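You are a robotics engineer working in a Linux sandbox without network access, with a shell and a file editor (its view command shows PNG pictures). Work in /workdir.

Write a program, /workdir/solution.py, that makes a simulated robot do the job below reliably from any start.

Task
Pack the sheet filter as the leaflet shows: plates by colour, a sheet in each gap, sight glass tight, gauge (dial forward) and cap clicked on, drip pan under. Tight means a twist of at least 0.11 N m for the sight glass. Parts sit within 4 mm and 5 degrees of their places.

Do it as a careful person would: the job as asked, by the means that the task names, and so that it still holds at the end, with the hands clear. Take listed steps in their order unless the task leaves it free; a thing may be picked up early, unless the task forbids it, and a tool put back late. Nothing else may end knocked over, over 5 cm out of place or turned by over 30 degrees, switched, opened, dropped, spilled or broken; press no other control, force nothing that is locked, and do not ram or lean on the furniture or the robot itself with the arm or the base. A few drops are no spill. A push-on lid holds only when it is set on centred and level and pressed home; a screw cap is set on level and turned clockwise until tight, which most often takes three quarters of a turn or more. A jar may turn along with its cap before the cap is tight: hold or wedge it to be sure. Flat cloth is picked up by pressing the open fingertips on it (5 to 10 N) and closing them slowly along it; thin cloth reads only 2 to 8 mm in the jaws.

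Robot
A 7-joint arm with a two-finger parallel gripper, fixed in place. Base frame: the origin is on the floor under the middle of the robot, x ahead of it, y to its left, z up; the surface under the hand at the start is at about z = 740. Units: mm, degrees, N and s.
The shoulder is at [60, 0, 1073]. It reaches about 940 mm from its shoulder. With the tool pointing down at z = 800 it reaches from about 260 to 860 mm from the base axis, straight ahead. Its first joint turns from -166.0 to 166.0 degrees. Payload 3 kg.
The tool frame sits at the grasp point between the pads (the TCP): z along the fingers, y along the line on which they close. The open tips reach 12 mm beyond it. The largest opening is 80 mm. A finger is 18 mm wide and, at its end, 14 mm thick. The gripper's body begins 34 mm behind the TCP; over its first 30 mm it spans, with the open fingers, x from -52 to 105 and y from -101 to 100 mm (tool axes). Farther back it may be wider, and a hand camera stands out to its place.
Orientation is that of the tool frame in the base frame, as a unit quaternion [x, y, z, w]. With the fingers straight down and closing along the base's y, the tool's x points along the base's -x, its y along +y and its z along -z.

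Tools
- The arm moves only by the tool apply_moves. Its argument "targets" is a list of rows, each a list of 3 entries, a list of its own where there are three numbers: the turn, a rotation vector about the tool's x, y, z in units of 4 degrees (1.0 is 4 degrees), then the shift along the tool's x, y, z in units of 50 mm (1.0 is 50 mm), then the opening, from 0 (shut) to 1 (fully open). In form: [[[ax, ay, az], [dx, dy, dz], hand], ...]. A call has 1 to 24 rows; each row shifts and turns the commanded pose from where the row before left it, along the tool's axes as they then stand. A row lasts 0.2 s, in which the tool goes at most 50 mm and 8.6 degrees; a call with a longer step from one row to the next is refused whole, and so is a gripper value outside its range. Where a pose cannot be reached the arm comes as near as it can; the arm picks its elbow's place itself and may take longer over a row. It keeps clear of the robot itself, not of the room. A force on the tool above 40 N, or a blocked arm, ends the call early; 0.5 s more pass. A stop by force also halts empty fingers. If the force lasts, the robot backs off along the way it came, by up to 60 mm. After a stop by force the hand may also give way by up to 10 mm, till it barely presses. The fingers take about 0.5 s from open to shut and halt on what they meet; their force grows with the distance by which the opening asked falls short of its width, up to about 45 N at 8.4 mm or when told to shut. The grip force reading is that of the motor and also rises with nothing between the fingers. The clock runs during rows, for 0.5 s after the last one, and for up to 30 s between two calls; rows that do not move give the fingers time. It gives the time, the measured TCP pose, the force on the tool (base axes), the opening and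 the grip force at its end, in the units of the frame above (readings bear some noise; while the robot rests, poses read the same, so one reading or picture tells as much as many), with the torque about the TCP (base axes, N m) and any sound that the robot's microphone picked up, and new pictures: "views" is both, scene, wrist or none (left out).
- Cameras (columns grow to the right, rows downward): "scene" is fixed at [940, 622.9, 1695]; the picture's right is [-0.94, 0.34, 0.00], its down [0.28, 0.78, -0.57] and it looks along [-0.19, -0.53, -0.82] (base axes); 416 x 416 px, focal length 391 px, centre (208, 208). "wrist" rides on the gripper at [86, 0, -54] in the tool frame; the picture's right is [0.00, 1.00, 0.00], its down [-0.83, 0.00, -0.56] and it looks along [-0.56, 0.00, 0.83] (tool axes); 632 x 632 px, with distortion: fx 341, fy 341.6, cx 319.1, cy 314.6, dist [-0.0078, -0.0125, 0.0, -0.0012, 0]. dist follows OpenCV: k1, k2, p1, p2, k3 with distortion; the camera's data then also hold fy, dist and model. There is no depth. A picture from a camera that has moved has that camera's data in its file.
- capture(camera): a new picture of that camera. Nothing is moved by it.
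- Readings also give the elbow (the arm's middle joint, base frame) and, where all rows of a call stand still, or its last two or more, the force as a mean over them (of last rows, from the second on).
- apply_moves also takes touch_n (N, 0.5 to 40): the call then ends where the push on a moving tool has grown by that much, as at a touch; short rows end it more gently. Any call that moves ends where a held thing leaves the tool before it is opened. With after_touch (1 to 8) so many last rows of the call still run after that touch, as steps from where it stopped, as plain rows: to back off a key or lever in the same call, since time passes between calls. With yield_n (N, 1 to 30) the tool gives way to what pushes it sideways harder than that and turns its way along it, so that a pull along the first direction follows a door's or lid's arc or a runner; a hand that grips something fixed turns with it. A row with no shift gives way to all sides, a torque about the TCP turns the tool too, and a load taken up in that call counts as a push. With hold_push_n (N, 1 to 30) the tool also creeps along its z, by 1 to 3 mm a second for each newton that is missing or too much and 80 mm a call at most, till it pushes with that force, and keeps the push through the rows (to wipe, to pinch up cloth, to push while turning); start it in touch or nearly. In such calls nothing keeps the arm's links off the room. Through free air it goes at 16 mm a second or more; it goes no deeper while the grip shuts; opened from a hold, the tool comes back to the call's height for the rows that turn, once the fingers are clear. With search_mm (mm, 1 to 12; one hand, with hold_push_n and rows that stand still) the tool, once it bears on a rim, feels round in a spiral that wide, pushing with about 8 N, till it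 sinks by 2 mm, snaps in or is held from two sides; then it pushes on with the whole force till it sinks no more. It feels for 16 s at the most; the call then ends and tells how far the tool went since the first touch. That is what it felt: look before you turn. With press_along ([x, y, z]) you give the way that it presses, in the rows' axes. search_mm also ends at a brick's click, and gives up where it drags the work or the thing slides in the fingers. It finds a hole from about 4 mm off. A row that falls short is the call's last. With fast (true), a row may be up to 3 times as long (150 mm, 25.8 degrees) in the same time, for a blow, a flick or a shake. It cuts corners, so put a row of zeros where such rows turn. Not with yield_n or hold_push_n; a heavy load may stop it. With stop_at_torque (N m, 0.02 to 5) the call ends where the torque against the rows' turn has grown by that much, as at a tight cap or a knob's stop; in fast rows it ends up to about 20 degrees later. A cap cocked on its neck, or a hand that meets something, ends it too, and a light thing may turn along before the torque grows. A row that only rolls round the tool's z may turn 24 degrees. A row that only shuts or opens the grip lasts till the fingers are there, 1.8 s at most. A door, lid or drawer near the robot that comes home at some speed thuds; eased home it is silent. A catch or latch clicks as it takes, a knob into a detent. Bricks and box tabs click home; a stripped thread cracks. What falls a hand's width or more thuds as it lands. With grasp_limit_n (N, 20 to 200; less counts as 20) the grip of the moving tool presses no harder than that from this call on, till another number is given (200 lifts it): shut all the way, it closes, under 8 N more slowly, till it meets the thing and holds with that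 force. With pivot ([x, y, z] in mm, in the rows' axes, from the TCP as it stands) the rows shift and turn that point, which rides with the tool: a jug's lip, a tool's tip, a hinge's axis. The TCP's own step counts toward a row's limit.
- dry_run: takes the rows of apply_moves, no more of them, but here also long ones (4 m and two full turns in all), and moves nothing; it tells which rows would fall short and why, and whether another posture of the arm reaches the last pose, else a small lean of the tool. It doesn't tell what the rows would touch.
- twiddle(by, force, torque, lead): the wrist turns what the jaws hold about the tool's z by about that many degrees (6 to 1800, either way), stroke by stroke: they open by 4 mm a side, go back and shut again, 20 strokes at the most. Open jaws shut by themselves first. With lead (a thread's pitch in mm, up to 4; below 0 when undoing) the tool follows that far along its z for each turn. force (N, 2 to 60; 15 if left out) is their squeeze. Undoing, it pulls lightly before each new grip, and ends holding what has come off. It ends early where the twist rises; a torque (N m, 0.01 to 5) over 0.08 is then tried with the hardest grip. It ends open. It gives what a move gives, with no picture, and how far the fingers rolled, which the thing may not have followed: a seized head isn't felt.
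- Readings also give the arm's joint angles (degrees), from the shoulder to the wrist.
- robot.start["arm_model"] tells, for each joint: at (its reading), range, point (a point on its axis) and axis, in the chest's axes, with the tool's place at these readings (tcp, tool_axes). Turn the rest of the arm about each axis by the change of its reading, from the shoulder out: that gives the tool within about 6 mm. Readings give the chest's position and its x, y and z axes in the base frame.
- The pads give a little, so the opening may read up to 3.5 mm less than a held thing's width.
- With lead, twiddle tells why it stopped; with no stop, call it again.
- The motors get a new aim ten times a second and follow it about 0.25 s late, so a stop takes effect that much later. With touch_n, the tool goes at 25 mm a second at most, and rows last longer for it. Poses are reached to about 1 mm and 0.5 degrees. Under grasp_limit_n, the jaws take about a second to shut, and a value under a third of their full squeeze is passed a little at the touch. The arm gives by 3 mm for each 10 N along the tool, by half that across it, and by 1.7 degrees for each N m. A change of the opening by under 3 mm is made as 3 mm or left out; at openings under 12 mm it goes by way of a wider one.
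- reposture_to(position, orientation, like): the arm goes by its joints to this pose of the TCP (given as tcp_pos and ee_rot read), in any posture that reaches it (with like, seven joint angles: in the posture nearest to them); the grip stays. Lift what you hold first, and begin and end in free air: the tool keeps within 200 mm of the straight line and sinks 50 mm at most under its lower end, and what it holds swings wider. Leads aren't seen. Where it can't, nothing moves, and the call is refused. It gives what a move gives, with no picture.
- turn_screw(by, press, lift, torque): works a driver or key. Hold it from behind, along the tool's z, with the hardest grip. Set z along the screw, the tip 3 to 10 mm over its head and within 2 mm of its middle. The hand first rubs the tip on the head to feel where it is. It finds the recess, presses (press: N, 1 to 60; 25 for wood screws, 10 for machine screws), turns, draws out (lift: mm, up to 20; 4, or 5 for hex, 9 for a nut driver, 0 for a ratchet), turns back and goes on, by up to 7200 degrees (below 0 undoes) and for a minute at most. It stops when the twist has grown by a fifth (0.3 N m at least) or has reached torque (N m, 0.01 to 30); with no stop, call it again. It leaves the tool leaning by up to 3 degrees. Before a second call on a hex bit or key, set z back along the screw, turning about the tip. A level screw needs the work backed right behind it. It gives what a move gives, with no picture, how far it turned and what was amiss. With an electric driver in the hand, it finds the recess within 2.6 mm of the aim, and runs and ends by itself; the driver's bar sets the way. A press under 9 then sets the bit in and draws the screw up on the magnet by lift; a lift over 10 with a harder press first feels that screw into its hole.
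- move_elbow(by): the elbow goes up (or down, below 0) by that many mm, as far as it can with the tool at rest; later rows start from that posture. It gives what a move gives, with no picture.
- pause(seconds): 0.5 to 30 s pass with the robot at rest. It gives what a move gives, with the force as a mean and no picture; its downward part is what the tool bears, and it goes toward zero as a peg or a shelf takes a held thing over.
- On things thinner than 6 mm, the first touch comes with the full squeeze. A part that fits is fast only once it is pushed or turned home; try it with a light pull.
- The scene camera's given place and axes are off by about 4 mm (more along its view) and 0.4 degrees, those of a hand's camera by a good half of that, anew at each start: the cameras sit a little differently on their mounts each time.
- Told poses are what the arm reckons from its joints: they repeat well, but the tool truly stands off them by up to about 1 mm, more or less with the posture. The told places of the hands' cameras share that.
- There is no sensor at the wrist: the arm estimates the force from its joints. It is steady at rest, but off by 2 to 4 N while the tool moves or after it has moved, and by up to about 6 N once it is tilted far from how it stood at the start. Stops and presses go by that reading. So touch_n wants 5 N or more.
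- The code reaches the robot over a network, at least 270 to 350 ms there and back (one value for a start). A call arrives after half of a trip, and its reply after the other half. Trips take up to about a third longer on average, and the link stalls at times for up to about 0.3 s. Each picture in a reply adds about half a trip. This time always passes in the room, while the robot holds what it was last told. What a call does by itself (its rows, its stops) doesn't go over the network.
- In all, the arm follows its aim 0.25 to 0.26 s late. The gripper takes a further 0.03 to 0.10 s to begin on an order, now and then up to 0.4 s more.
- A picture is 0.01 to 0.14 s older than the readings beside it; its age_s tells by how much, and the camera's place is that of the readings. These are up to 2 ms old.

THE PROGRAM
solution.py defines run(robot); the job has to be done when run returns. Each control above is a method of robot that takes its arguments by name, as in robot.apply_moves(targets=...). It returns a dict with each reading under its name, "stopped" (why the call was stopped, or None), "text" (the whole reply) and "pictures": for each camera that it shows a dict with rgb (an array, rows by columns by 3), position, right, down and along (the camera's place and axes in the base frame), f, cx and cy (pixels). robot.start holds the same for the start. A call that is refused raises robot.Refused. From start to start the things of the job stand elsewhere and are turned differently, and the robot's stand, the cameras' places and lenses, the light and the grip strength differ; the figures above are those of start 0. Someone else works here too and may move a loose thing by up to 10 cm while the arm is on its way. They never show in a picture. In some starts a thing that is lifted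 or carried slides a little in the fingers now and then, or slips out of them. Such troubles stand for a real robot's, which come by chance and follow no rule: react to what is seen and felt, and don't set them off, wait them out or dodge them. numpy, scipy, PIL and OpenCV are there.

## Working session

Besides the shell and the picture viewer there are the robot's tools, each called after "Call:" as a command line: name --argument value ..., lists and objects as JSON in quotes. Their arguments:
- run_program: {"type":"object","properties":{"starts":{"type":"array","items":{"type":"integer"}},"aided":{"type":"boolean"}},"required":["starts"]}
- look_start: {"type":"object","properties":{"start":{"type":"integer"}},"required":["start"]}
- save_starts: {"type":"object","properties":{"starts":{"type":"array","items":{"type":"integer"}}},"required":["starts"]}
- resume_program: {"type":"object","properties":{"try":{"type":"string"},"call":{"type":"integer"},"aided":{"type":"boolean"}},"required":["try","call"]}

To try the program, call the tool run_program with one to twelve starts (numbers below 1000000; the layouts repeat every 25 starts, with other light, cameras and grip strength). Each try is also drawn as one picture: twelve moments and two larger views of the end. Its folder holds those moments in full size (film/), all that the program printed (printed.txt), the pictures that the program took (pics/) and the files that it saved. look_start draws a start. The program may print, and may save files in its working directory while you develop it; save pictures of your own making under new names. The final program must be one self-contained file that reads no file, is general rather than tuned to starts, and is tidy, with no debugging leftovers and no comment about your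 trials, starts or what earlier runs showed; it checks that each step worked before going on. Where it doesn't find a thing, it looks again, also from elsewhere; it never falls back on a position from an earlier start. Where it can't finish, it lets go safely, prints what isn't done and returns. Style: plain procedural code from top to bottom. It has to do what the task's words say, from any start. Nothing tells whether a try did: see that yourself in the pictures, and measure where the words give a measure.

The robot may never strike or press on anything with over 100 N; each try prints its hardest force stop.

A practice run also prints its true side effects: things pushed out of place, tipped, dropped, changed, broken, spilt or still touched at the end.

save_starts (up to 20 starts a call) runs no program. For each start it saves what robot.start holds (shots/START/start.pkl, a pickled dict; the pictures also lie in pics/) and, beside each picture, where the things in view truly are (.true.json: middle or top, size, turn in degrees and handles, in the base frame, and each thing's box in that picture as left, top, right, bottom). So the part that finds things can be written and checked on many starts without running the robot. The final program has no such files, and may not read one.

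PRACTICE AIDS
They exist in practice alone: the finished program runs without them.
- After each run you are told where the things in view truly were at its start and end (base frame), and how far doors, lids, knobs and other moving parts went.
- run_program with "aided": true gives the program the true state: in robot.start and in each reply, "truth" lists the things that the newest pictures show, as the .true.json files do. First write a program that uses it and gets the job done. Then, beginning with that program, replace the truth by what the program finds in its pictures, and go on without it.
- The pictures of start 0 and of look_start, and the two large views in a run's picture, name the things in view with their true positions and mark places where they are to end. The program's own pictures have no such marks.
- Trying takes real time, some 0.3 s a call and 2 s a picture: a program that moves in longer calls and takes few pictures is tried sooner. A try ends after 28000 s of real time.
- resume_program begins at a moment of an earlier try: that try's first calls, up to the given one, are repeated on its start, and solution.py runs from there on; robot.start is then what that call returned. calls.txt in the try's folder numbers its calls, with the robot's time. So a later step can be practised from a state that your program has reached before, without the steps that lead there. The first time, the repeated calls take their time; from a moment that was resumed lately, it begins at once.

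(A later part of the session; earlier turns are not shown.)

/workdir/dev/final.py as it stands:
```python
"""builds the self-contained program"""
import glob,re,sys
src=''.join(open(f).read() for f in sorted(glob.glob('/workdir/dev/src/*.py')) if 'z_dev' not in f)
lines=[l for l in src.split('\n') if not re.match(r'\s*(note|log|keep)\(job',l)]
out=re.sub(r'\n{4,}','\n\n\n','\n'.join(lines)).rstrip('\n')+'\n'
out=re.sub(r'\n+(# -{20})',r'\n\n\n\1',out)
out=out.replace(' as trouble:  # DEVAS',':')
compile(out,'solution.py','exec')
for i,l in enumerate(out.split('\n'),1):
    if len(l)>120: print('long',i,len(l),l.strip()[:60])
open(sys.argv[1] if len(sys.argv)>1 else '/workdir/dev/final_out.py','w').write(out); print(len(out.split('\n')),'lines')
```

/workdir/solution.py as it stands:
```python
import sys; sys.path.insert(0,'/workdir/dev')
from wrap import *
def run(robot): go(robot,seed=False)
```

```bash
cd /workdir; sed -n 1,620p dev/final_out.py | cut -c1-130 | head -c 29000
```

```text
"""Packs the sheet filter in the order of its leaflet.

Every thing has a model made of convex solids. A thing is found by its colours,
and its pose is then refined by fitting the model's edges to the hand camera's
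pictures. The same models keep the arm clear of the things on the table.

Units are mm, degrees and N. A pose is a 4 x 4 matrix in the base frame. The
filter's own x runs from its inlet to its outlet, and its front faces -y.
"""
from contextlib import suppress

import cv2
import numpy as np
from scipy.spatial import ConvexHull
from scipy.spatial.transform import Rotation

X, Y, Z = np.eye(3)
TABLE = 740.0
COLOURS = ["green", "red", "blue", "grey", "white", "black", "yellow", "brass", "pale", "brown", "wood"]
PLATES = ["first red plate", "second red plate", "first blue plate", "second blue plate"]
SHEETS = [f"sheet {number}" for number in range(1, 6)]
PAN_ENTRY, PAN_HOME, PAD_OPENING = -178.0, -20.5, 6.0
# Where the foot of each part belongs on the filter, in the order of the leaflet.
PLACES = {name: (x, -1.6, 40) for name, x in zip(PLATES + SHEETS, (-39, 13, -13, 39, -52, -26, 0, 26, 52))} | {
    "gauge": (-114, 0, 116.5), "sight glass": (114, -1.8, 112), "cap": (114, -1.8, 177.5), "drip pan": (0, PAN_HOME, 0)}
NUDGES = (0, 0), (1.5, 0), (-1.5, 0), (0, 1.5), (0, -1.5)


class Trouble(Exception):
    """A step that did not work."""


# ---------------------------------------------------------------- geometry

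def unit(v):
    v = np.asarray(v, float)
    return v / (np.linalg.norm(v, axis=-1, keepdims=True) + 1e-12)


def turn(axis, degrees):
    return Rotation.from_rotvec(unit(axis) * degrees, degrees=True).as_matrix()


def rotation_vector(axes):
    return Rotation.from_matrix(axes).as_rotvec(degrees=True)


def pose(position=(0, 0, 0), axes=np.eye(3)):
    T = np.eye(4)
    T[:3, :3], T[:3, 3] = axes, position
    return T


def flat(x, y, z, yaw=0):
    return pose((x, y, z), turn(Z, yaw))


def inverse(T):
    return pose(-T[:3, :3].T @ T[:3, 3], T[:3, :3].T)


def carry(T, points):
    return np.asarray(points, float) @ T[:3, :3].T + T[:3, 3]


def raised(T, height):
    return pose(height * Z) @ T


def yaw_of(T):
    return np.degrees(np.arctan2(T[1, 0], T[0, 0]))


def angle_between(a, b):
    return np.degrees(np.arccos(np.clip(unit(a) @ unit(b), -1, 1)))


def apart(A, B):
    """Distance and angle between two poses."""
    return (np.linalg.norm(A[:3, 3] - B[:3, 3]),
            np.linalg.norm(rotation_vector(A[:3, :3].T @ B[:3, :3])))


def between(A, B, share):
    swing = rotation_vector(A[:3, :3].T @ B[:3, :3])
    return pose(A[:3, 3] + share * (B[:3, 3] - A[:3, 3]),
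                A[:3, :3] @ turn(swing, share * np.linalg.norm(swing)))


def box(x0, x1, y0, y1, z0, z1):
    return np.array([(x, y, z) for x in (x0, x1) for y in (y0, y1) for z in (z0, z1)], float)


def rod(radius, start, end, sides=24):
    along = unit(np.subtract(end, start))
    across = unit(np.cross(along, X if abs(along[0]) < 0.9 else Y))
    t = np.linspace(0, 2 * np.pi, sides, endpoint=False)[:, None]
    ring = radius * (np.cos(t) * across + np.sin(t) * np.cross(along, across))
    return np.vstack([ring + start, ring + end])


def post(radius, z0, z1, x=0, y=0, sides=24):
    return rod(radius, (x, y, z0), (x, y, z1), sides)


def make_shape(solids, spacing=4.0, margin=0, fewest=1, underside=False):
    """A model from (colour, corners) of convex solids: their faces, points on their edges, and coloured spots.

    With a margin, it also has spots of bare table that far round its foot."""
    dice, faces, edges, spots = np.random.default_rng(0), [], [], []
    for colour, corners in solids:
        hull = ConvexHull(corners)
        faces.append(np.unique(hull.equations.round(5), axis=0))
        for face, neighbours in enumerate(hull.neighbors):
            for i, other in enumerate(neighbours):
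                n1, n2 = hull.equations[face, :3], hull.equations[other, :3]
                if other > face and n1 @ n2 < 0.9999:
                    a, b = corners[np.delete(hull.simplices[face], i)]
                    count = max(fewest, int(np.linalg.norm(b - a) / spacing))
                    for t in (np.arange(count) + 0.5) / count:
                        edges.append([a + t * (b - a), unit(b - a), n1, n2])
        triangles = corners[hull.simplices]
        area = np.linalg.norm(np.cross(*(triangles[:, 1:] - triangles[:, :1]).transpose(1, 0, 2)), axis=1)
        for face in dice.choice(len(area), int(hull.area ** 0.4) if colour else 0, p=area / area.sum()):
            spots.append((colour, dice.dirichlet((1, 1, 1)) @ triangles[face], hull.equations[face, :3]))
    at, along, n1, n2 = dice.permutation(np.array(edges)).transpose(1, 0, 2)
    for k in np.flatnonzero(at[:, 2] < 0.1)[:len(spots) if margin else 0]:
        outward = unit((n1[k] + n2[k]) * (1, 1, 0))
        spots.append(("wood", at[k] + margin * outward, unit(outward + Z)))
    spots = [(colour, spot, normal) for colour, spot, normal in spots if (underside or spot[2] + normal[2] > 0)
             and all((f[:, :3] @ (spot + 0.05 * normal) + f[:, 3]).max() > 0 for f in faces)]
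    corners = np.vstack([corners for _, corners in solids])
    middle = (corners.min(0) + corners.max(0)) / 2
    return dict(solids=solids, faces=faces, at=at, along=along, n1=n1, n2=n2, corners=corners, middle=middle,
                radius=np.linalg.norm(corners - middle, axis=1).max(), doubts=[], sag=0,
                colours=np.array([COLOURS.index(spot[0]) for spot in spots], int),
                spots=np.array([spot[1] for spot in spots]), normals=np.array([spot[2] for spot in spots]))


# ---------------------------------------------------------------- the things

def filter_solids():
    solids = []
    for s in (-1, 1):
        solids += [("green", np.vstack([box(s * 55.2, s * 79, -80, 80, 0, 141),
                                        box(s * 58.1, s * 77.4, -77.1, 77.1, 141, 144.3)])),
                   ("green", box(s * 79, s * 101.2, -57.6, 57.6, 0, 5.6)),
                   (None, box(-55, 55, s * 63.2, s * 71.8, 100, 116)),
                   (None, box(-55, 55, s * 32, s * 38, 29, 40)),
                   (None, rod(9, (s * 79, 0, 92), (s * 128, 0, 92))),
                   (None, rod(4.5, (s * 128, 0, 92), (s * 146, 0, 92)))]
        solids += [(None, rod(7, (s * 79, y, 108), (s * 86, y, 108), 6)) for y in (-67.5, 67.5)]
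        solids += [(None, np.vstack([box(x - 8.2, x + 8.2, s * 63.2, s * 71.8, 116, 127),
                                     box(x - 6, x + 6, s * 66.3, s * 71.8, 127, 131.5)]))
                   for x in (-26, 0, 26)]
    return solids + [(None, box(-55, 55, 73.5, 77, 0, 12))]


def make_grip(point, closing, lean, thickness, gap, cost=0, pointing=-Z, back=0, family=None):
    """A way to hold a thing: the tool's pose in the thing's axes, leaning about the line on which the jaws close.

    The grips of one family differ only by a turn about a round thing's axis."""
    along = turn(closing, lean) @ pointing
    return dict(pose=pose(np.subtract(point, back * along), np.c_[np.cross(closing, along), closing, along]),
                thickness=thickness, opening=thickness + gap, cost=cost, family=family, lean=abs(lean),
                aside=0, drop=0)


def tip_depth(lean):
    """How far a leaning finger reaches below the grasp point."""
    return 12 * np.cos(np.radians(lean)) + 9 * abs(np.sin(np.radians(lean)))


def lying(middle, height, axis, degrees):
    """A rest in which a thing is turned about an axis, with its middle at a height above the table."""
    return pose(height * Z, turn(axis, degrees)) @ pose(np.negative(middle)), 360


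def slot_rests(middle):
    """How a flat thing may stand in or about its holder after a fall: upright, on a corner, or leaning."""
    tipped = [(middle + 8, X, 10), (middle + 18, X, 22), (middle + 9, Y, 12), (middle + 6, Y, 27)]
    return [(pose(10 * Z), 180)] + [lying(middle * Z, *way) for way in tipped]


def ways_round(step):
    return [turn(Z, degrees)[:, 0] for degrees in range(0, 360, step)]


# A model's "rests" are the ways in which it may lie, each with the range of yaws that differ. Its "play" is how
# far a fit may shift and turn it, and "doubts" are poses, in its own axes, that a fit may confuse. "lift" is how far
# it is lifted clear, "sag" how much lower it may hang if it slides in the fingers, "stands" how it may be set down
# meanwhile, and "pads" where the fingers may press on it.
LEVEL, WIDE, UPRIGHT, LOOSE = (8, 8, 0, 0, 0, 6), (20, 20, 0, 0, 0, 10), (8, 8, 3, 4, 4, 6), (6, 6, 6, 6, 6, 12)


def plate_model(colour):
    shape = make_shape([(colour, np.vstack([box(-9.85, 9.85, -59.6, 59.6, 0, 101.2),
                                            box(-6.8, 6.8, -59.6, 59.6, 101.2, 104.3)])),
                        (colour, box(-4.1, 4.1, -76, 76, 82, 93.6)),
                        (colour, box(-3.5, 3.5, -14.6, 14.6, 104.3, 126))])
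    grips = [make_grip((0, 0, 106.3 + tip_depth(lean)), way, lean, 7, gap, cost)
             for way in (X, -X) for lean in range(-40, 41, 10) for gap, cost in ((23, 0), (5.5, 30))]
    grips += [make_grip((0, 0, 106.3 + tip_depth(lean)), way, lean, 29, 16, 60)
              for way in (Y, -Y) for lean in range(-30, 31, 10)]
    grips += [make_grip(116 * Z, way, side * lean, 29, 16, 100, back=8)
              for way in (Y, -Y) for side in (-1, 1) for lean in (45, 60, 68, 90, 120)]
    grips += [make_grip((0, y, 87.8), way, lean, 12, 16, 160, side * X, 8)
              for y in (-71.5, 71.5) for way in (Z, -Z) for side in (-1, 1) for lean in (-15, 0, 15)]
    on_face = [lying(63 * Z, 10, Y, degrees) for degrees in (90, -90)]
    return shape | dict(rests=slot_rests(63) + on_face[:1], play=UPRIGHT, grips=grips, lift=140, release=5.5,
                        stands=[(pose(), 360), *on_face], pads=[(x, 0, z) for x in (-10, 10) for z in (40, 60)])


def sheet_model():
    """A sheet is best taken deep in the jaws. It then slides the last bit of its way into the filter by itself."""
    grips = [make_grip((0, y, 107 - drop + tip_depth(lean)), way, lean, 4, gap,
                       cost + 4 * (16 - drop) + (0 if y * way[0] > 0 and -30 < lean < 0 else 50)) | dict(drop=drop)
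             for y in (-28, 28) for way in (X, -X) for lean in range(-40, 41, 10) for gap, cost in ((20, 0), (9, 30))
             for drop in (16, 8, 0)]
    return make_shape([("grey", box(-2, 2, -60, 60, 0, 120))], 6, fewest=6) | dict(
        rests=slot_rests(60), play=UPRIGHT, grips=grips, lift=140, sag=45, stands=[], release=9)


def row_model(shapes, pitch, length, height):
    """Flat things side by side in a holder, as one model."""
    places = [flat(pitch * (k - (len(shapes) - 1) / 2), 0, 10) for k in range(len(shapes))]
    solids = [(colour, carry(T, corners)) for shape, T in zip(shapes, places) for colour, corners in shape["solids"]]
    holder = make_shape([(None, box(-length / 2, length / 2, -45, 45, 0, height))], 10) | dict(holder=True, lift=45)
    return make_shape(solids) | dict(rests=[(pose(), 360)], play=LEVEL, doubts=[pose(-pitch * X), pose(pitch * X)],
                                     parts=[(holder, pose()), *zip(shapes, places)])


def gauge_model():
    shape = make_shape([("black", np.vstack([rod(radius, (0, -y, 52), (0, y, 52), 32)
                                             for radius, y in ((24.9, 9.4), (23.4, 10.9))])),
                        ("white", rod(22.7, (0, -11, 52), (0, -10, 52), 32)),
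                        ("brass", post(4.4, 1, 13.4)), ("brass", post(8.8, 13.4, 20.8, sides=6)),
                        ("brass", post(4.6, 20.8, 28))], 3)
    grips = [make_grip(52 * Z, way, lean, 22, 24, back=2) for way in (Y, -Y) for lean in range(-120, 121, 15)]
    grips += [make_grip(52 * Z, side * turn(Y, roll) @ X, lean, 50, 14, 10 + 0.2 * abs(roll) + 3 * back,
                        turn(Y, roll) @ -Z, back)
              for roll in range(-52, 53, 13) for side in (-1, 1) for lean in range(-140, 141, 10)
              for back in (2, 7, 12)]
    pads = [(x, y, z) for y in (-11, 11) for x, z in ((0, 52), (13, 52), (-13, 52), (0, 39), (0, 65))]
    on_face, on_rim = [[lying(52 * Z, height, axis, s * degrees) for s in (1, -1)]
                       for height, axis, degrees in ((15, X, 90), (25, Y, 68))]
    return shape | dict(rests=[(pose(12 * Z), 360), *on_face, *on_rim], play=LOOSE, grips=grips, lift=45, release=14,
                        stands=[lying(52 * Z, 11, X, -90), lying(52 * Z, 11, X, 90), *on_rim], pads=pads)


def glass_model():
    shape = make_shape([("grey", post(16, 0, 13)), ("grey", post(14, 13, 56.5)),
                        ("grey", post(16, 56.5, 65.3)), ("brass", post(3.8, 65.3, 78))], 3)
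    grips = [make_grip(z * Z, way, lean, 32, 20, back=4, family=(z, lean)) for way in ways_round(15)
             for z, leans in ((61, range(-120, 121, 15)), (7, (-135, -120, -105, -90, -75, 75, 90, 105, 120, 135)))
             for lean in leans]
    return shape | dict(rests=[(pose(6 * Z), 1), lying(33 * Z, 21, X, 90), lying(33 * Z, 34, X, 70)], play=LOOSE,
                        grips=grips, lift=45, release=16, stands=[(pose(), 1), lying(33 * Z, 16, X, 90)])


def cap_model():
    shape = make_shape([("yellow", post(10.9, 0, 12.8)),
                        ("yellow", np.vstack([post(10.9, 12.8, 17), post(9.1, 17, 19)])),
                        (None, post(6.7, -0.1, 1))], 3, underside=True)
    grips = [make_grip((2 + tip_depth(lean)) * Z, way, lean, 22, 20, 0.3 * abs(lean), family=(lean,))
             for way in ways_round(15) for lean in range(-45, 46, 15)]
    grips += [make_grip(z * Z, way, lean, 22, 20, 40, back=9, family=(lean,)) for way in ways_round(15)
              for z, leans in ((13, (-60, -50, 50, 60)), (4, (-126, -120, 120, 126))) for lean in leans]
    return shape | dict(rests=[(pose(7 * Z), 1), lying(9.5 * Z, 15, X, 90)], play=(6, 6, 4, 0, 0, 12), grips=grips,
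                        doubts=[pose(19 * Z, turn(X, 180))], lift=45, release=14,
                        stands=[(pose(), 1), lying(9.5 * Z, 19, X, 90)])


def pan_model():
    def tray(x, front, back, bevel, heights):
        half = (x, front), (x, back - bevel), (x - bevel, back)
        return np.array([(side * x, y, z) for side in (-1, 1) for x, y in half for z in heights])

    shape = make_shape([("grey", tray(51.9, -49.3, 92.7, 7.6, (0, 18))),
                        (None, tray(48.9, -46.3, 89.7, 5.8, (17, 18.05))),
                        ("grey", box(-11.8, 11.8, -92.9, -49.3, 0, 3.2)), ("black", post(8.8, 3.2, 28.2, y=-81.3))])
    grips = [make_grip((0, -81.3, 6 + tip_depth(lean)), way, lean, 18, 18)
             for way in (X, -X) for lean in (-45, -30, -20, -10, 0, 10, 20, 30, 45)]
    grips += [make_grip((x, y, 4.5 + tip_depth(lean)), way, lean, 3, 19, 12 + 0.2 * abs(y - 10))
              for x in (-50.4, 50.4) for y in range(-33, 73, 7) for way in (X, -X)
              for lean in (-30, -15, -8, -4, 0, 4, 8, 15, 30)]
    grips += [make_grip((x, 91.2, 4.5 + tip_depth(lean)), way, lean, 3, 19, 60)
              for x in (-30, 0, 30) for way in (Y, -Y) for lean in (-15, 0, 15)]
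    pads = [(x, y, 3) for x in (-25, 0, 25) for y in range(-28, 71, 4)]
    pads += [(x, y, 28.2) for x in (-12, 0, 12) for y in (-92, -86, -80)]
    return shape | dict(rests=[(pose(), 360)], play=LEVEL, grips=grips, lift=45, release=14, stands=[(pose(), 360)],
                        pads=pads, doubts=[pose(y * Y) for y in range(-99, 16, 6)])


def holder_push(closing, lean, y):
    """A tool pose with the shut fingertips beside the sheet holder's end, 15 mm from its last rib."""
    tool = make_grip((0, y, 16 + tip_depth(lean)), closing, lean, 0, 0)["pose"]
    return pose((101.5 - carry(tool, box(-9, 9, -14, 14, 5, 12))[:, 0].min()) * X) @ tool


PORTS = make_shape([(None, post(11.2, 92, 128.5, x=-114)), (None, post(6, 127.5, 128.55, x=-114)),
                    (None, post(10.2, 92, 108.6, x=114)), (None, post(6.6, 108.6, 124, x=114, y=-1.8))], 2)
FILTER = make_shape(filter_solids() + PORTS["solids"]) | dict(rests=[(pose(), 360)], play=WIDE)
RED, BLUE, SHEET = plate_model("red"), plate_model("blue"), sheet_model()
PLATE_ROW, SHEET_ROW = row_model([RED, RED, BLUE, BLUE], 50, 200, 26), row_model([SHEET] * 5, 38, 192, 34)
GAUGE, GLASS, CAP, PAN = gauge_model(), glass_model(), cap_model(), pan_model()
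# Ways to set the fingertips against the front of the pan's knob.
PAN_PUSHES = [make_grip((x, -90.1 - tip_depth(90 - lean), z + tip_depth(lean)), way, lean * way[0], 0, gap, 40 + abs(x))
              for x, gap in ((0, 0), (-7, 0), (7, 0), (-22, 30), (22, 30)) for z in (6, 11, 16) for way in (X, -X)
              for lean in (0, 3, 6, 9, 14, 22)]
HOLDER_PUSHES = [holder_push(way, lean, y) for way in ways_round(15) for lean in (0, 5, 10, 20) for y in (-15, 0, 15)]
BOARD = make_shape([("pale", box(-27.8, 27.8, -104.7, 104.7, 0, 8)), ("pale", post(13.8, 8, 23.6, y=-72.1)),
                    (None, post(5.4, 22.6, 23.65, y=-72.1))], margin=8) | dict(
    rests=[(pose(), 360)], play=LEVEL, doubts=[pose(-15 * Y), pose(15 * Y)], holder=True,
    pads=[(x, y, 8) for x in (-14, 14) for y in range(-25, 96, 15)])
LEAFLET = make_shape([("grey", np.vstack([box(-210, 210, -96.5, -93, 0, 1), box(-210, 210, 55, 58, 263, 265)])),
                      (None, box(-210, 210, -94, 96.5, 0, 3))], 8, margin=15) | dict(
    rests=[(pose(), 360)], play=WIDE, doubts=[pose(x * X) for x in range(-210, 211, 21)])
RACK = make_shape([("brown", box(x - 14, x + 14, y - 5, y + 5, 20, 110)) for x in range(-84, 85, 42) for y in (-40, 40)]
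                  + [(None, box(-112, 112, -62, 62, 0, 10)), ("pale", box(-105, 105, -20, 20, 9, 10.1))], 8) | dict(
    rests=[(pose(), 180)], play=LEVEL)


# ---------------------------------------------------------------- the arm's model

def make_arm(start):
    """Joint axes of the arm, and spheres that cover its links, in the posture of the start."""
    told, chest = start["arm_model"], pose(start["chest position"], np.array(start["chest axes"]).T)
    point, axis = carry(chest, told["point"]), unit(np.array(told["axis"]) @ chest[:3, :3].T)
    spheres = [(2, point[2] - d * axis[2], 75) for d in (20, 100, 180)]
    spheres += [(3, point[3] + s * axis[3], 68) for s in (-45, 45)]
    spheres += [(4, point[4] - d * axis[4] + s * axis[5], r)
                for d, s, r in ((340, 0, 68), (275, 0, 67), (205, 12, 66), (145, 48, 57), (95, 72, 50), (45, 84, 49),
                                (0, 85, 52), (0, 40, 53), (0, -10, 53))]
    link, centre, radius = map(np.array, zip(*spheres))
    return dict(at=np.array(told["at"]), limits=np.array(told["range"]), point=point, axis=axis,
                cross=np.cross(axis[:, None], -np.eye(3)), link=link, centre=centre, radius=radius,
                tool=chest @ pose(told["tcp"], Rotation.from_matrix(np.array(told["tool_axes"]).T).as_matrix()))


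def hand_spheres(opening):
    """Rows of x, y, z and radius that cover the hand, in the tool frame."""
    rows = [(0, y, -53, 20) for y in np.linspace(-83, 83, 11)]
    rows += [(0, y, -80, 31) for y in np.linspace(-70, 70, 5)]
    rows += [(x, y, z, 16) for x in (-12, 12) for y in (-88, 88) for z in (-70, -98)]
    rows += [(0, 0, z, 47) for z in (-135, -165, -195, -225)] + [(0, -68, -128, 28), (0, 88, -108, 14)]
    rows += [(-45, y, z, 8) for y in (-10, 10) for z in (-48, -60, -72)]
    rows += [(92, y, -62, 17) for y in (-4, 4)] + [(65, 0, -74, 10), (45, 0, -82, 10)]
    for side in (-1, 1):
        rows += [(x, side * (opening / 2 + y), z, 2) for x in (-7, 7) for y in (2, 7, 12) for z in (10, 2, -7)]
        rows += [(x, side * (opening / 2 + y), z, 6) for x in (-5, 5) for y, z in ((15, -16), (20, -27))]
    return np.array(rows, float)


def link_poses(arm, joints):
    """How each link has moved since the start, for postures of shape (n, 7)."""
    angle = np.radians(joints - arm["at"])[..., None, None]
    axes = np.eye(3) + np.sin(angle) * arm["cross"] + (1 - np.cos(angle)) * (arm["cross"] @ arm["cross"])
    links = np.zeros(joints.shape + (4, 4))
    links[..., :3, :3], links[..., 3, 3] = axes, 1
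    links[..., :3, 3] = arm["point"] - (axes @ arm["point"][..., None])[..., 0]
    for i in range(1, 7):
        links[:, i] = links[:, i - 1] @ links[:, i]
    return links


def tool_poses(arm, joints):
    return link_poses(arm, joints)[:, 6] @ arm["tool"]


def plain_postures(arm, targets):
    """Rough elbow-up postures for tool poses, from which to begin solving."""
    wrist = targets[:, :3, 3] - 200 * targets[:, :3, 2] - arm["point"][0]
    bearing = np.degrees(np.arctan2(wrist[:, 1], wrist[:, 0]))
    x, z = targets[:, :3, 0], targets[:, :3, 2]
    level = x - (z - Z) * (x[:, 2:] / (z[:, 2:] - 1.001))
    roll = bearing + 180 - np.degrees(np.arctan2(level[:, 1], level[:, 0]))
    middle = arm["limits"][6].mean()
    joints = np.tile([0.0, 15, 0, 100, 0, 65, 0], (len(targets), 1))
    joints[:, 0], joints[:, 6] = bearing, (roll - middle + 180) % 360 - 180 + middle
    return joints


def solve_joints(arm, targets, joints, rounds):
    """Postures for tool poses, with the elbow kept upright, and whether each pose is reached."""
    low, high = arm["limits"].T + [[7], [-7]]
    low[3] = 36
    for k in range(rounds + 1):
        links = link_poses(arm, joints)
        tool = links[:, 6] @ arm["tool"]
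        shift = targets[:, :3, 3] - tool[:, :3, 3]
        twist = np.cross(tool[:, :3, :3], targets[:, :3, :3], axis=1).sum(2) / 2
        if k == rounds:
            aligned = np.abs(tool - targets)[:, :3, :3].max((1, 2)) < 0.01
            return joints, aligned & (np.linalg.norm(shift, axis=1) < 1)
        axis = (links[..., :3, :3] @ arm["axis"][..., None])[..., 0]
        point = (links[..., :3, :3] @ arm["point"][..., None])[..., 0] + links[..., :3, 3]
        rates = np.concatenate([np.cross(axis, tool[:, None, :3, 3] - point) / 300, axis], 2)
        pull = np.zeros_like(joints)
        pull[:, 2] = -np.radians(joints[:, 2]) * (0.5 if k < rounds - 8 else 0)
        missing = np.hstack([shift / 300, twist])[..., None] - rates.mT @ pull[..., None]
        step = pull + (rates @ np.linalg.solve(rates.mT @ rates + 3e-4 * np.eye(6), missing))[..., 0]
        step *= np.minimum(1, 0.4 / (np.abs(step).max(1, keepdims=True) + 1e-9))
        joints = np.clip(joints + np.degrees(step), low, high)


def distance_to(things, points):
    """For each point, a lower bound of its distance from the things (exact enough up to 120 mm)."""
    nearest = np.full(len(points), 120.0)
    for shape, T in things:
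        local = carry(inverse(T), points)
        near = np.flatnonzero(np.linalg.norm(local - shape["middle"], axis=1) < shape["radius"] + 120)
        local = local[near]
        for (_, corners), faces in zip(shape["solids"], shape["faces"]):
            outside = np.maximum(np.maximum(corners.min(0) - local, local - corners.max(0)), 0)
            rough = np.linalg.norm(outside, axis=1)
            close = np.flatnonzero(rough < nearest[near])
            exact = (local[close] @ faces[:, :3].T + faces[:, 3]).max(1)
            nearest[near[close]] = np.minimum(nearest[near[close]],
                                              np.where(rough[close] > 0, np.maximum(rough[close], exact), exact))
    return nearest


def clearance(job, joints, opening, skip=(), load=None):
    """Room round the arm in each posture. The links need more of it where the wrist is nearly straight, since the
    arm may then turn them as it likes."""
    arm, hand = job["arm"], hand_spheres(opening)
    hand[:, 3] += np.where(hand[:, 3] > 6, 2, 0)
    if load is not None:
        hand = np.vstack([hand, np.c_[load, np.zeros(len(load))]])
    links = link_poses(arm, joints)
    tool, own = links[:, 6] @ arm["tool"], links[:, arm["link"]]
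    centres = np.concatenate([(own[..., :3, :3] @ arm["centre"][..., None])[..., 0] + own[..., :3, 3],
                              hand[:, :3] @ tool[:, :3, :3].mT + tool[:, None, :3, 3]], 1)
    things = [thing for name, thing in job["things"].items() if name not in skip]
    room = np.minimum(distance_to(things, centres.reshape(-1, 3)).reshape(centres.shape[:2]),
                      centres[..., 2] - job["floor"])
    doubt = 2 * np.maximum(0, 14 - np.abs(joints[:, 5:6]))
    return (room - np.c_[arm["radius"] + doubt, np.tile(hand[:, 3], (len(joints), 1))]).min(1)


def rate_paths(job, paths, opening, skip=(), need=1.0, load=None):
    """The cost of following each list of tool poses up to each of its poses; infinite where it can't be done."""
    arm, paths = job["arm"], np.asarray(paths)
    cost, alive, joints = np.full(paths.shape[:2], np.inf), np.arange(len(paths)), plain_postures(arm, paths[:, 0])
    for k in range(paths.shape[1]):
        joints, reached = solve_joints(arm, paths[alive, k], joints, 14 if k else 30)
        alive, joints = alive[reached], joints[reached]
        room = clearance(job, joints, opening, skip, load) - need
        alive, joints, room = alive[room > 0], joints[room > 0], room[room > 0]
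        to_limit = np.minimum(joints - arm["limits"][:, 0], arm["limits"][:, 1] - joints).min(1)
        strain = (np.maximum(0, 25 - to_limit) * 2 + np.maximum(0, 60 - joints[:, 3]) * 1.5
                  + np.maximum(0, 20 - np.abs(joints[:, 5])) * 3 + np.abs(joints[:, 4]) * 0.1)
        cost[alive, k] = strain + 40 / (1 + room / 3)
    return np.maximum.accumulate(cost, 1)


# ---------------------------------------------------------------- moving

def tool_pose(job):
    return pose(job["reply"]["tcp_pos"], Rotation.from_quat(job["reply"]["ee_rot"]).as_matrix())


def width(job):
    return job["reply"]["grip_width"]


def send(job, rows, **options):
    job["reply"] = job["robot"].apply_moves(targets=rows, **options)
    job["clicked"] |= "snap" in str(job["reply"].get("heard"))
    if job["reply"]["stopped"]:
        job["aim"] = tool_pose(job)
        if any(word in job["reply"]["stopped"] for word in ("blocked", "limit")):
            raise Trouble(f"the arm ran into something ({job['reply']['stopped']})")
    return job["reply"]["stopped"]


def rest_rows(job, count):
    return [[[0, 0, 0], [0, 0, 0], job["hand"]]] * count


def line_rows(job, start, goal, step, swing=8.0):
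    """Rows along the straight line between two tool poses."""
    distance, angle = apart(start, goal)
    count = int(max(distance / step, angle / swing)) + 1
    stops = [between(start, goal, k / count) for k in range(count + 1)]
    moves = [inverse(a) @ b for a, b in zip(stops, stops[1:])]
    return [[(rotation_vector(m[:3, :3]) / 4).tolist(), (m[:3, 3] / 50).tolist(), job["hand"]] for m in moves]


def slide(job, goal, step=30.0, **options):
    """Moves the tool along a straight line. Gives the reason if it was stopped."""
    rows, job["aim"] = line_rows(job, job["aim"], goal, step), goal
    for k in range(0, len(rows), 24):
        stopped = send(job, rows[k:k + 24], **options)
        if stopped:
            return stopped
    return None


def set_opening(job, opening, **options):
    job["hand"] = float(np.clip(opening / 80, 0, 1))
    send(job, rest_rows(job, 2), **options)


def has_hold(job, thickness):
    return max(0.8, thickness - 4.5) < width(job) < thickness + 3


def feel_to(job, goal, force=8):
    """Moves straight to a pose unless something is in the way. Gives the distance that is left.

    The force reading drifts, so a touch counts only if it comes again at the same place."""
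    start, last = job["aim"], np.inf
    for _ in range(8):
        if not slide(job, goal, 10, touch_n=force):
            return 0.0
        left = apart(tool_pose(job), goal)[0]
        if left < 2.5 or abs(left - last) < 2 or job["held"] and not has_hold(job, job["held"]["thickness"]):
            break
        last = left
        slide(job, between(goal, start, min(1, (left + 4) / apart(start, goal)[0])))
    return left


def back_off(job):
    """Moves the empty hand a short way, to where it has the most room."""
    here, ways = tool_pose(job), unit(np.mgrid[-1:2, -1:2, -1:2].reshape(3, -1).T)
    poses = np.array([pose(distance * way) @ here for way in ways for distance in (8, 16, 24, 32)])
    joints, reached = solve_joints(job["arm"], poses, np.tile(job["reply"]["joint angles"], (len(poses), 1)), 14)
    room = np.where(reached, clearance(job, joints, width(job)), -np.inf).reshape(-1, 4)
    merit = np.minimum(room, 20).mean(1) + room.min(1).clip(None, 0) - ways @ here[:3, 2]
    job["aim"] = here
    feel_to(job, poses[4 * merit.argmax() + 3], 15)


def carried_points(job):
    """Points on the held thing, as it is and as it may come to hang, in the tool frame."""
    if not job["held"]:
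        return None
    shape = job["held"]["shape"]
    points = np.vstack([shape["corners"][::1 + len(shape["corners"]) // 40], shape["at"][:50]])
    return carry(job["held"]["pose"], np.vstack([points - sag * Z for sag in {0, shape["sag"]}]))


def spare_room(job, route):
    
```

```bash
cd /workdir; python3 dev/final.py /workdir/solution.py; cp solution.py dev/final_v2.py; cmp solution.py dev/final_out.py && echo same; grep -nE "open\(|pickle|import |truth|log\(|keep\(" solution.py
```

```text
1783 lines
same
10:from contextlib import suppress
12:import cv2
13:import numpy as np
14:from scipy.spatial import ConvexHull
15:from scipy.spatial.transform import Rotation
624:    cast, tones = np.median(np.diff(np.log(pixels)), 0) - (-0.21, -0.25), np.arange(256.0)[:, None]
700:        cost[k] -= 40 * np.log(seen.mean() + 0.02)
811:    r, g, b = np.moveaxis(np.log(image + 3), 2, 0)
866:    mean = np.exp((np.log(np.add(values, 0.1)) * weights).sum(0) / (total + 1e-6)) - 0.1
```

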